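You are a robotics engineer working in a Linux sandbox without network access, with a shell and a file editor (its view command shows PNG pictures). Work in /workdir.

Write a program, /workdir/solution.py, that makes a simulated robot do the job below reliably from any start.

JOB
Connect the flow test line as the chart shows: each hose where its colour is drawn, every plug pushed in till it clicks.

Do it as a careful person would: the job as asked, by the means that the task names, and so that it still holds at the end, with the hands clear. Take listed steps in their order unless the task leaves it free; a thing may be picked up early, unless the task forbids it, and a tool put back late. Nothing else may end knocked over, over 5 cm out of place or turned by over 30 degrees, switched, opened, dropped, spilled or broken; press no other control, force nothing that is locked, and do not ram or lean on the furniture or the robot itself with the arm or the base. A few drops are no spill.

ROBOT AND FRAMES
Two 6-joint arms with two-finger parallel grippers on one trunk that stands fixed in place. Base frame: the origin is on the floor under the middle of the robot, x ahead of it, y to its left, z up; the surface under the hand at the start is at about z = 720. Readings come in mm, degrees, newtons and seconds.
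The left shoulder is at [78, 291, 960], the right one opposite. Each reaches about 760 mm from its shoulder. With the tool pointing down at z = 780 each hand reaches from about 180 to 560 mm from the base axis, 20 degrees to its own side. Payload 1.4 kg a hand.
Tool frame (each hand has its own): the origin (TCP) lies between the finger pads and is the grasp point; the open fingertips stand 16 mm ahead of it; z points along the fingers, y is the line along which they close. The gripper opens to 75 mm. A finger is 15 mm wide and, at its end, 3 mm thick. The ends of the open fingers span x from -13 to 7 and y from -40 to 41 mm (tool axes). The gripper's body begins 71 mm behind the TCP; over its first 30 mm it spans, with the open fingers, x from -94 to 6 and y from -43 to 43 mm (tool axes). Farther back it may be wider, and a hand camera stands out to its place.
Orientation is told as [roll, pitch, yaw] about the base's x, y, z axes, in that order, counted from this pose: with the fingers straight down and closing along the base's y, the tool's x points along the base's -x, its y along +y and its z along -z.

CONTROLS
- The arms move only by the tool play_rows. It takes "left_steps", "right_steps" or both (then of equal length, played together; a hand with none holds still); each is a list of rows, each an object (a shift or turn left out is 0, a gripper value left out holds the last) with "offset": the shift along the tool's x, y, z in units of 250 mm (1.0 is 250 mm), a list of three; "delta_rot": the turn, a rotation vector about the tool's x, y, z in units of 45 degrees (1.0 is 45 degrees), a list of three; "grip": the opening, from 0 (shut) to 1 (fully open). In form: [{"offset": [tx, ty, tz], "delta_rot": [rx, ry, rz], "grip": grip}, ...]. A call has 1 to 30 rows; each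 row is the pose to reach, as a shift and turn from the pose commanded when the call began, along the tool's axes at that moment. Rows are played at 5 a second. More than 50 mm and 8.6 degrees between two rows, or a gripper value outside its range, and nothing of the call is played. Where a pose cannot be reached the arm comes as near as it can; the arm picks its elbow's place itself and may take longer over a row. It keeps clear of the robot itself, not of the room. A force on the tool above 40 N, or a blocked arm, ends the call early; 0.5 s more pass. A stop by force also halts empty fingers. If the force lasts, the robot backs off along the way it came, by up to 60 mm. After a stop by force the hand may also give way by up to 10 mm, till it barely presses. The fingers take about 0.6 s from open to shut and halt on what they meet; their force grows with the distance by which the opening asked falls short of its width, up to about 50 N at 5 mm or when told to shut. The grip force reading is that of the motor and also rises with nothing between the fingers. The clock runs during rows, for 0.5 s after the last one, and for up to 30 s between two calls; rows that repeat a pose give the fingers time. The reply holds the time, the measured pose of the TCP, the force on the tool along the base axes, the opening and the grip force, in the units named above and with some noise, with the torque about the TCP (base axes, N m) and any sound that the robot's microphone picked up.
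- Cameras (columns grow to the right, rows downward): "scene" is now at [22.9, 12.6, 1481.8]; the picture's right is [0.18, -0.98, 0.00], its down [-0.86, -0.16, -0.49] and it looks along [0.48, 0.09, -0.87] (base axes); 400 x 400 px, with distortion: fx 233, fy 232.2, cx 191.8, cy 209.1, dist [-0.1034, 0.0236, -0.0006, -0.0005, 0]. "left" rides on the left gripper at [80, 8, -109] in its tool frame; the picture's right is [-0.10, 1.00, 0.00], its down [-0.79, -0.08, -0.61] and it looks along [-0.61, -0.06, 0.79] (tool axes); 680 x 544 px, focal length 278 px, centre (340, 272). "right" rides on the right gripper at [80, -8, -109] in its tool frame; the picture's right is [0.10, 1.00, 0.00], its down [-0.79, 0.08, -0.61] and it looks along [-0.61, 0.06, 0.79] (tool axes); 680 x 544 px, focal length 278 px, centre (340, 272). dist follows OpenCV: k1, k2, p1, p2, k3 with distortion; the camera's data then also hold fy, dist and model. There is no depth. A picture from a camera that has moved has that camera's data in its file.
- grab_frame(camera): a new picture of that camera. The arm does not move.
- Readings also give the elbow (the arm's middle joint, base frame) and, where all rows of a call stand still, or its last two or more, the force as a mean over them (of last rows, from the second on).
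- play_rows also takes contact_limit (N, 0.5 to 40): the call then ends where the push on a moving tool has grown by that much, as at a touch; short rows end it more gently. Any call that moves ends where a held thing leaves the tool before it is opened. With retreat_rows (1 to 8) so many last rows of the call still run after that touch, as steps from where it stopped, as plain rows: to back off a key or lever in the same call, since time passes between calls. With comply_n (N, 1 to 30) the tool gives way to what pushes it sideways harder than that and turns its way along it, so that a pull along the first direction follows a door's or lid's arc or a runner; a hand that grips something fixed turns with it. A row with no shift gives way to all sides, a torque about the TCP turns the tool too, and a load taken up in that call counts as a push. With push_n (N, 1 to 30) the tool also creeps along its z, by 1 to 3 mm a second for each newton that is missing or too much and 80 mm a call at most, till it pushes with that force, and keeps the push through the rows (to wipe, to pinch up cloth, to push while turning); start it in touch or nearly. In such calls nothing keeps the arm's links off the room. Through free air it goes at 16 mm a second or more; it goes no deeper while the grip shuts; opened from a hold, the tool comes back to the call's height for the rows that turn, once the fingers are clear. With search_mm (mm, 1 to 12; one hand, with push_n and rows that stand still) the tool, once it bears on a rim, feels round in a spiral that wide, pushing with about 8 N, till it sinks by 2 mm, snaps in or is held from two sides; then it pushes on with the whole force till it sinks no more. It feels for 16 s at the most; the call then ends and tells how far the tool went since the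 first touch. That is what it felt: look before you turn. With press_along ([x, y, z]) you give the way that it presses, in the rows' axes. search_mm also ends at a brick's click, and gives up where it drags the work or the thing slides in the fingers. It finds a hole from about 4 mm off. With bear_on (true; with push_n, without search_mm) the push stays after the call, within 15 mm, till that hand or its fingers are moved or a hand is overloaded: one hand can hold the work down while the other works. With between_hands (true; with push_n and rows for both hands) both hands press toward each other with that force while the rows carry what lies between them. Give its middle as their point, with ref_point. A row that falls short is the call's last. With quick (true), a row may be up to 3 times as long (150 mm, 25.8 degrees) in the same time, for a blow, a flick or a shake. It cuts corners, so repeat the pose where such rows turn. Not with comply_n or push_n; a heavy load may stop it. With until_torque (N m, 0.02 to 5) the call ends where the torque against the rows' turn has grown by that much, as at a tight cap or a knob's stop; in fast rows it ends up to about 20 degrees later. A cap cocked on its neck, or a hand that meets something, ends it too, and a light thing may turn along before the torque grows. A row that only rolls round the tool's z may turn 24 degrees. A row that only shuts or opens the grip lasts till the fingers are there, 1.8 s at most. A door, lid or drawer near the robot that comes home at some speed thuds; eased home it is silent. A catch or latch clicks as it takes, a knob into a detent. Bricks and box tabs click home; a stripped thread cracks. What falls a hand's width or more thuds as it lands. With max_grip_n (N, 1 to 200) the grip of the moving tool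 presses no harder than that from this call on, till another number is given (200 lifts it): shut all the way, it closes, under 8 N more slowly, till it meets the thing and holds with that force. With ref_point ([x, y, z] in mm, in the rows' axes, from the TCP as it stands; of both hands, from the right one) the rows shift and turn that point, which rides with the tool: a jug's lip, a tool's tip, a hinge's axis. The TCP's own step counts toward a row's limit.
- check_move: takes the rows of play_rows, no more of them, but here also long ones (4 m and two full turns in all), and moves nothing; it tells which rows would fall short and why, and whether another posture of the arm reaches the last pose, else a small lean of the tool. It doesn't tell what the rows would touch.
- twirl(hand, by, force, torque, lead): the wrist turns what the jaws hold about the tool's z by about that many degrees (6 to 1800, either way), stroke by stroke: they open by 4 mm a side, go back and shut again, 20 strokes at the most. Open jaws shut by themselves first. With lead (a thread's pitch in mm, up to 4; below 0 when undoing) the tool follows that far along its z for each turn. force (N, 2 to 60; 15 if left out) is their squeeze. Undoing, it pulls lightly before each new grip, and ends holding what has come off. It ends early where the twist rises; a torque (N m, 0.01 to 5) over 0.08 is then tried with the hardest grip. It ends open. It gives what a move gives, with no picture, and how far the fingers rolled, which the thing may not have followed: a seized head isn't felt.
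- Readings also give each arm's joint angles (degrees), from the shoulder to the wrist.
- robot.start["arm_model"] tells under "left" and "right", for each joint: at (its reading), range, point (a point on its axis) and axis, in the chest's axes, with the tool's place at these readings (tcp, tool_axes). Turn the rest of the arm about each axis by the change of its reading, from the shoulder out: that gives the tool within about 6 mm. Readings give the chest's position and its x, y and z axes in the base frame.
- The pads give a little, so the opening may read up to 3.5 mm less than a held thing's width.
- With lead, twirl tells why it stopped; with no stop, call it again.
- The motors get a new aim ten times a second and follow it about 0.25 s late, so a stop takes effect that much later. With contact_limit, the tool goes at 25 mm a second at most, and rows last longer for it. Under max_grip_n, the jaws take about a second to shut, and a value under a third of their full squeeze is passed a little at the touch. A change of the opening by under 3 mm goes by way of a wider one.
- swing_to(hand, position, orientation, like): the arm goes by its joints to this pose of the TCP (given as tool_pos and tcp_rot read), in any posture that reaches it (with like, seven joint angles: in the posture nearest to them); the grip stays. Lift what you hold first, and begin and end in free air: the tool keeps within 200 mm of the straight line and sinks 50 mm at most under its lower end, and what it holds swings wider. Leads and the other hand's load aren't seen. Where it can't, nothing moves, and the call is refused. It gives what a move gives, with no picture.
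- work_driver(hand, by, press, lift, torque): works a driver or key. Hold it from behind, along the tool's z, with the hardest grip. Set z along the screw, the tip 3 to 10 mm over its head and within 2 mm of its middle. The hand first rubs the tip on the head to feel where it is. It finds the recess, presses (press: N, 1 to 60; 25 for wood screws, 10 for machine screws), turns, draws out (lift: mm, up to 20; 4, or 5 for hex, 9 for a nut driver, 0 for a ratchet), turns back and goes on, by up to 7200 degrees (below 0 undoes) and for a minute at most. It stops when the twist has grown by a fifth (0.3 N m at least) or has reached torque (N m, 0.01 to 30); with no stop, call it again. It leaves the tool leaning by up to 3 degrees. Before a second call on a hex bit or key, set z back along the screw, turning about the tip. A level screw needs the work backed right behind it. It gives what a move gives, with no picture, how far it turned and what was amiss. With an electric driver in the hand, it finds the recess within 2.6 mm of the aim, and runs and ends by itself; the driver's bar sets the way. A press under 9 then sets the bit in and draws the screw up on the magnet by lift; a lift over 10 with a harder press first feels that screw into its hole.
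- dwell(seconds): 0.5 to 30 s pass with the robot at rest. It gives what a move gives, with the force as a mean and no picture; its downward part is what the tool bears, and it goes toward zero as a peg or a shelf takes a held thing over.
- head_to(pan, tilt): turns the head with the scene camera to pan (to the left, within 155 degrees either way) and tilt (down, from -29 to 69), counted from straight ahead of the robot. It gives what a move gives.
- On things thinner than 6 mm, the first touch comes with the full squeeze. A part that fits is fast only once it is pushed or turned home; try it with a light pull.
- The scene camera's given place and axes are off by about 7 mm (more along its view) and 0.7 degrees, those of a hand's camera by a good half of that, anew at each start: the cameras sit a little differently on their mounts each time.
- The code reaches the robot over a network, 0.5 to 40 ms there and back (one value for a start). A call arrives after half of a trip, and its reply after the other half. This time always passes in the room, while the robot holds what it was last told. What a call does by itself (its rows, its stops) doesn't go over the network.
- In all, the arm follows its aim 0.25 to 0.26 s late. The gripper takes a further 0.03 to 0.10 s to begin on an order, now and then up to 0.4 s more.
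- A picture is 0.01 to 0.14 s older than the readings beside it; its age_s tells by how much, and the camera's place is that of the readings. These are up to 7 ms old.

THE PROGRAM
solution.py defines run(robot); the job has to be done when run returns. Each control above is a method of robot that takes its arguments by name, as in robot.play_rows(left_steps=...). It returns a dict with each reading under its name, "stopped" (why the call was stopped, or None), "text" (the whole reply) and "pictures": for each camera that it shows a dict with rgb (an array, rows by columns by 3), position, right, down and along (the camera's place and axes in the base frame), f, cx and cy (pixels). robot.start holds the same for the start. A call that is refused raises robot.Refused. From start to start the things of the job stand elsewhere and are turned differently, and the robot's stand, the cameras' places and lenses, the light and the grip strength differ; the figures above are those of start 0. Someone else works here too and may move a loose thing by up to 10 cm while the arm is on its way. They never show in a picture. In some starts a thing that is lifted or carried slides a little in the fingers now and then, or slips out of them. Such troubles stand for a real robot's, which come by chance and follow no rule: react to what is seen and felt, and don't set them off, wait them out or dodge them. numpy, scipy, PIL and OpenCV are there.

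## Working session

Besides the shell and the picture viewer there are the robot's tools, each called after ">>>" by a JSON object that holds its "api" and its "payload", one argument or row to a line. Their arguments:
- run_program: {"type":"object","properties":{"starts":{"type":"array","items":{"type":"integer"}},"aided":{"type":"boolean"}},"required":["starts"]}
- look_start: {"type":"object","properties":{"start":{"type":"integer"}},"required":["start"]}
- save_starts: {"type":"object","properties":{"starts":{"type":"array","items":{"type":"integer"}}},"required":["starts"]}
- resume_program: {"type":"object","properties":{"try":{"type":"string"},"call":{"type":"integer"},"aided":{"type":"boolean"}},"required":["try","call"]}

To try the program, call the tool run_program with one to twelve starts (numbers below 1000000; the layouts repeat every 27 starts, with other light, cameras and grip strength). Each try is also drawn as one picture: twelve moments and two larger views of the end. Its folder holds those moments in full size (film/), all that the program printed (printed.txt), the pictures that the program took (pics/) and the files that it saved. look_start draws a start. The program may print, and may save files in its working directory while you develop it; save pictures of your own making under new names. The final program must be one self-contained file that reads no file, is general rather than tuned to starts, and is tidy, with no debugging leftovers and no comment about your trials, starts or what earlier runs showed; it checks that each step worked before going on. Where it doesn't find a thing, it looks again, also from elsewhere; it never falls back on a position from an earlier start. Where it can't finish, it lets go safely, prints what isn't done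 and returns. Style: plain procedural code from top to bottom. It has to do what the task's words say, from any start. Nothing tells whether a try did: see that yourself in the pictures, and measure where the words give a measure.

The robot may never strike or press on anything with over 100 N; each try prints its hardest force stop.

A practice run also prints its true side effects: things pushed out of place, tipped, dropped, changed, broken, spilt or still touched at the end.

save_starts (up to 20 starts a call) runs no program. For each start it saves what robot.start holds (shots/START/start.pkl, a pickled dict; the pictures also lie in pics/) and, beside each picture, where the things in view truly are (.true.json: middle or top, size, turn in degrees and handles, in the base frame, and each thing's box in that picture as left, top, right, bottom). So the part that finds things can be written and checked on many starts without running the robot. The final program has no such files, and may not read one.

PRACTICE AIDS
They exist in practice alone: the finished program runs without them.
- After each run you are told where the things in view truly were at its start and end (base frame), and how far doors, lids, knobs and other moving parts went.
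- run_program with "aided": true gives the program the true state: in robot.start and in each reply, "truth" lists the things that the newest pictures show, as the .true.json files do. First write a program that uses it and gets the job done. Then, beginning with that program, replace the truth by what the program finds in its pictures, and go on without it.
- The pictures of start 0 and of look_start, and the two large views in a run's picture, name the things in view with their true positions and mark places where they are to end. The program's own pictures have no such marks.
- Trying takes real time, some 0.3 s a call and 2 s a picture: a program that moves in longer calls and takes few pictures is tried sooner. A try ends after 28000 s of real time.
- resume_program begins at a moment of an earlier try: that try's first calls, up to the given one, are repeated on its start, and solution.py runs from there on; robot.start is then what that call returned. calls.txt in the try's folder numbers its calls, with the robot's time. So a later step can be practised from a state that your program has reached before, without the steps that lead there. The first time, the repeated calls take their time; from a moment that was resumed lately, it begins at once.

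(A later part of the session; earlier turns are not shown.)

View /workdir/pics/m.png

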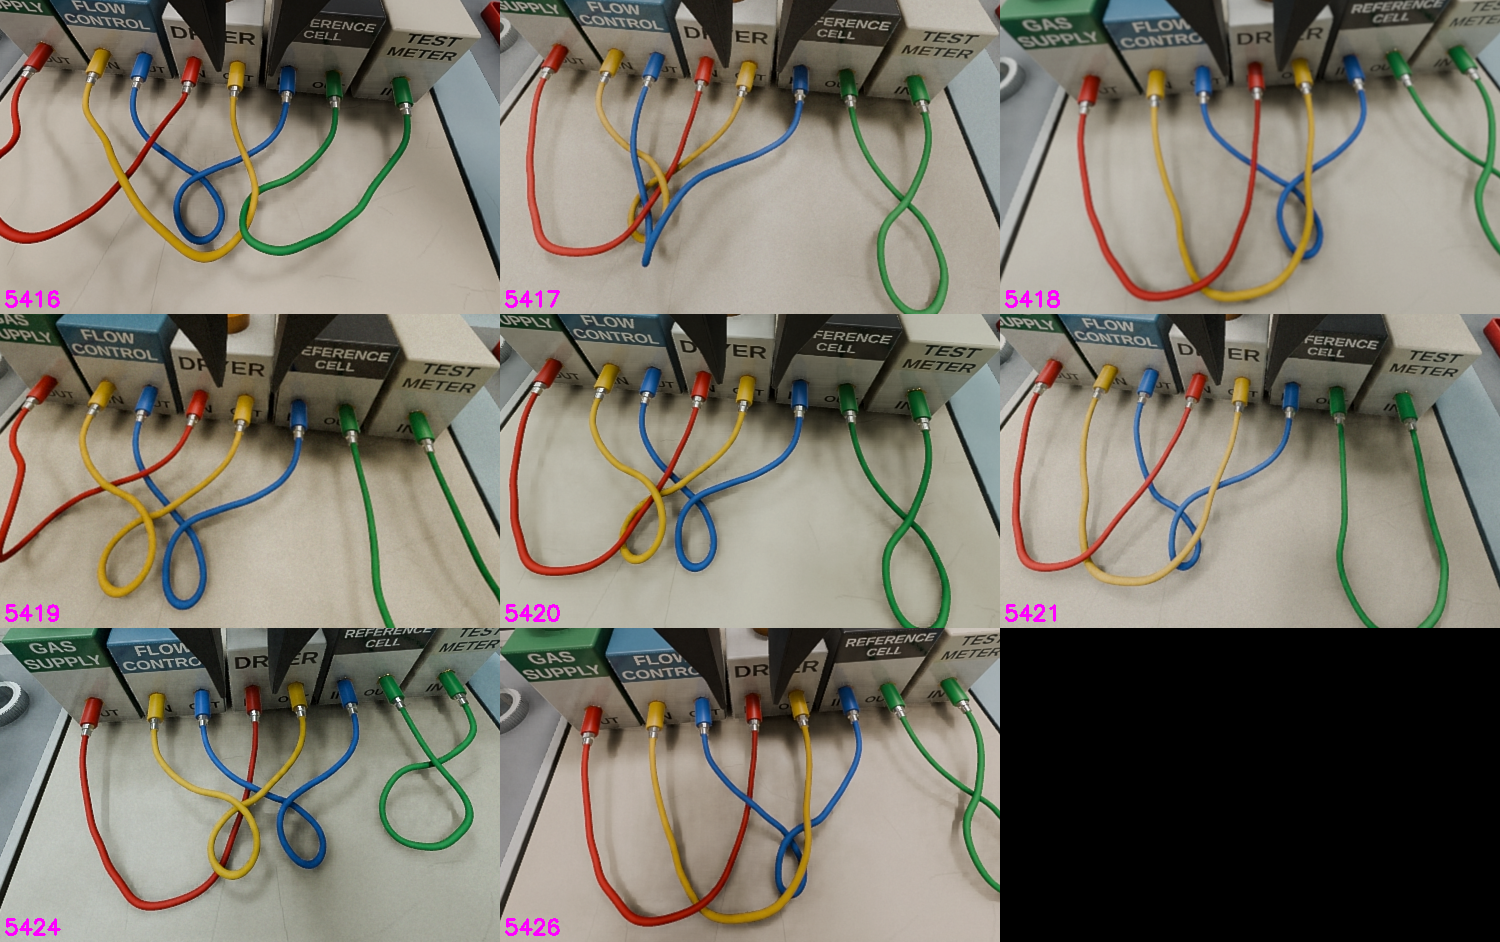

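View /workdir/pics/c.png

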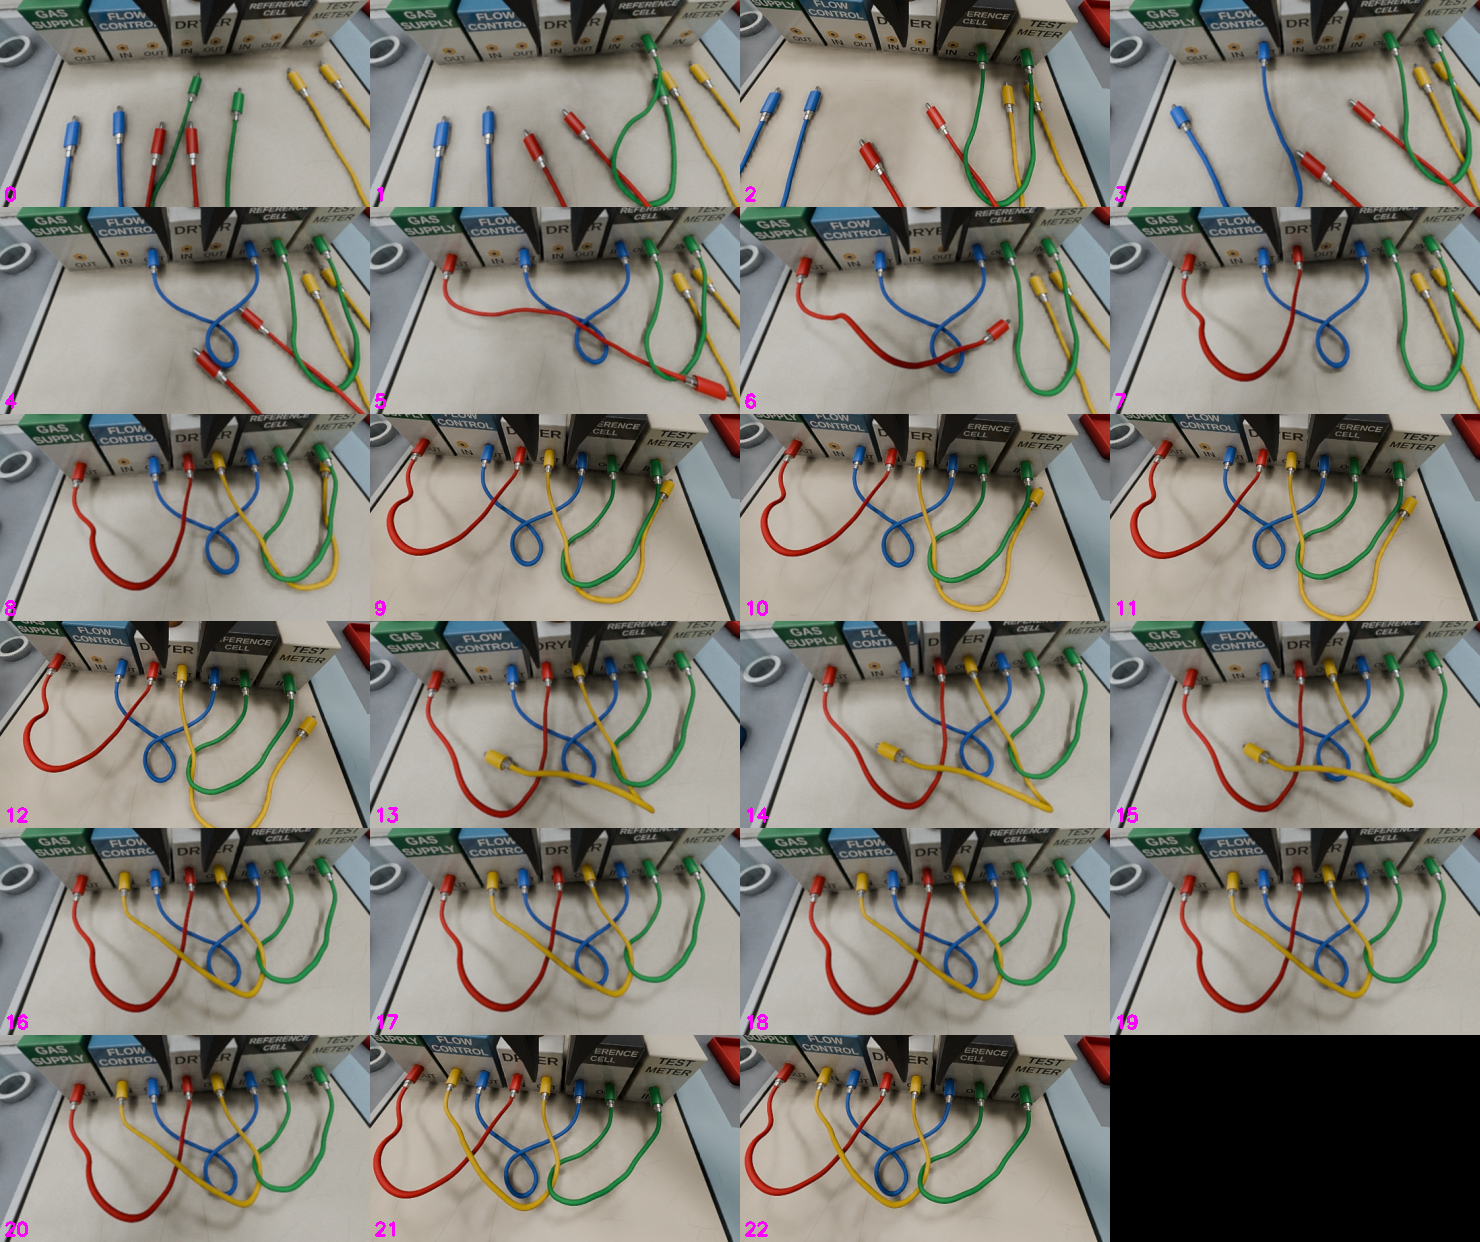

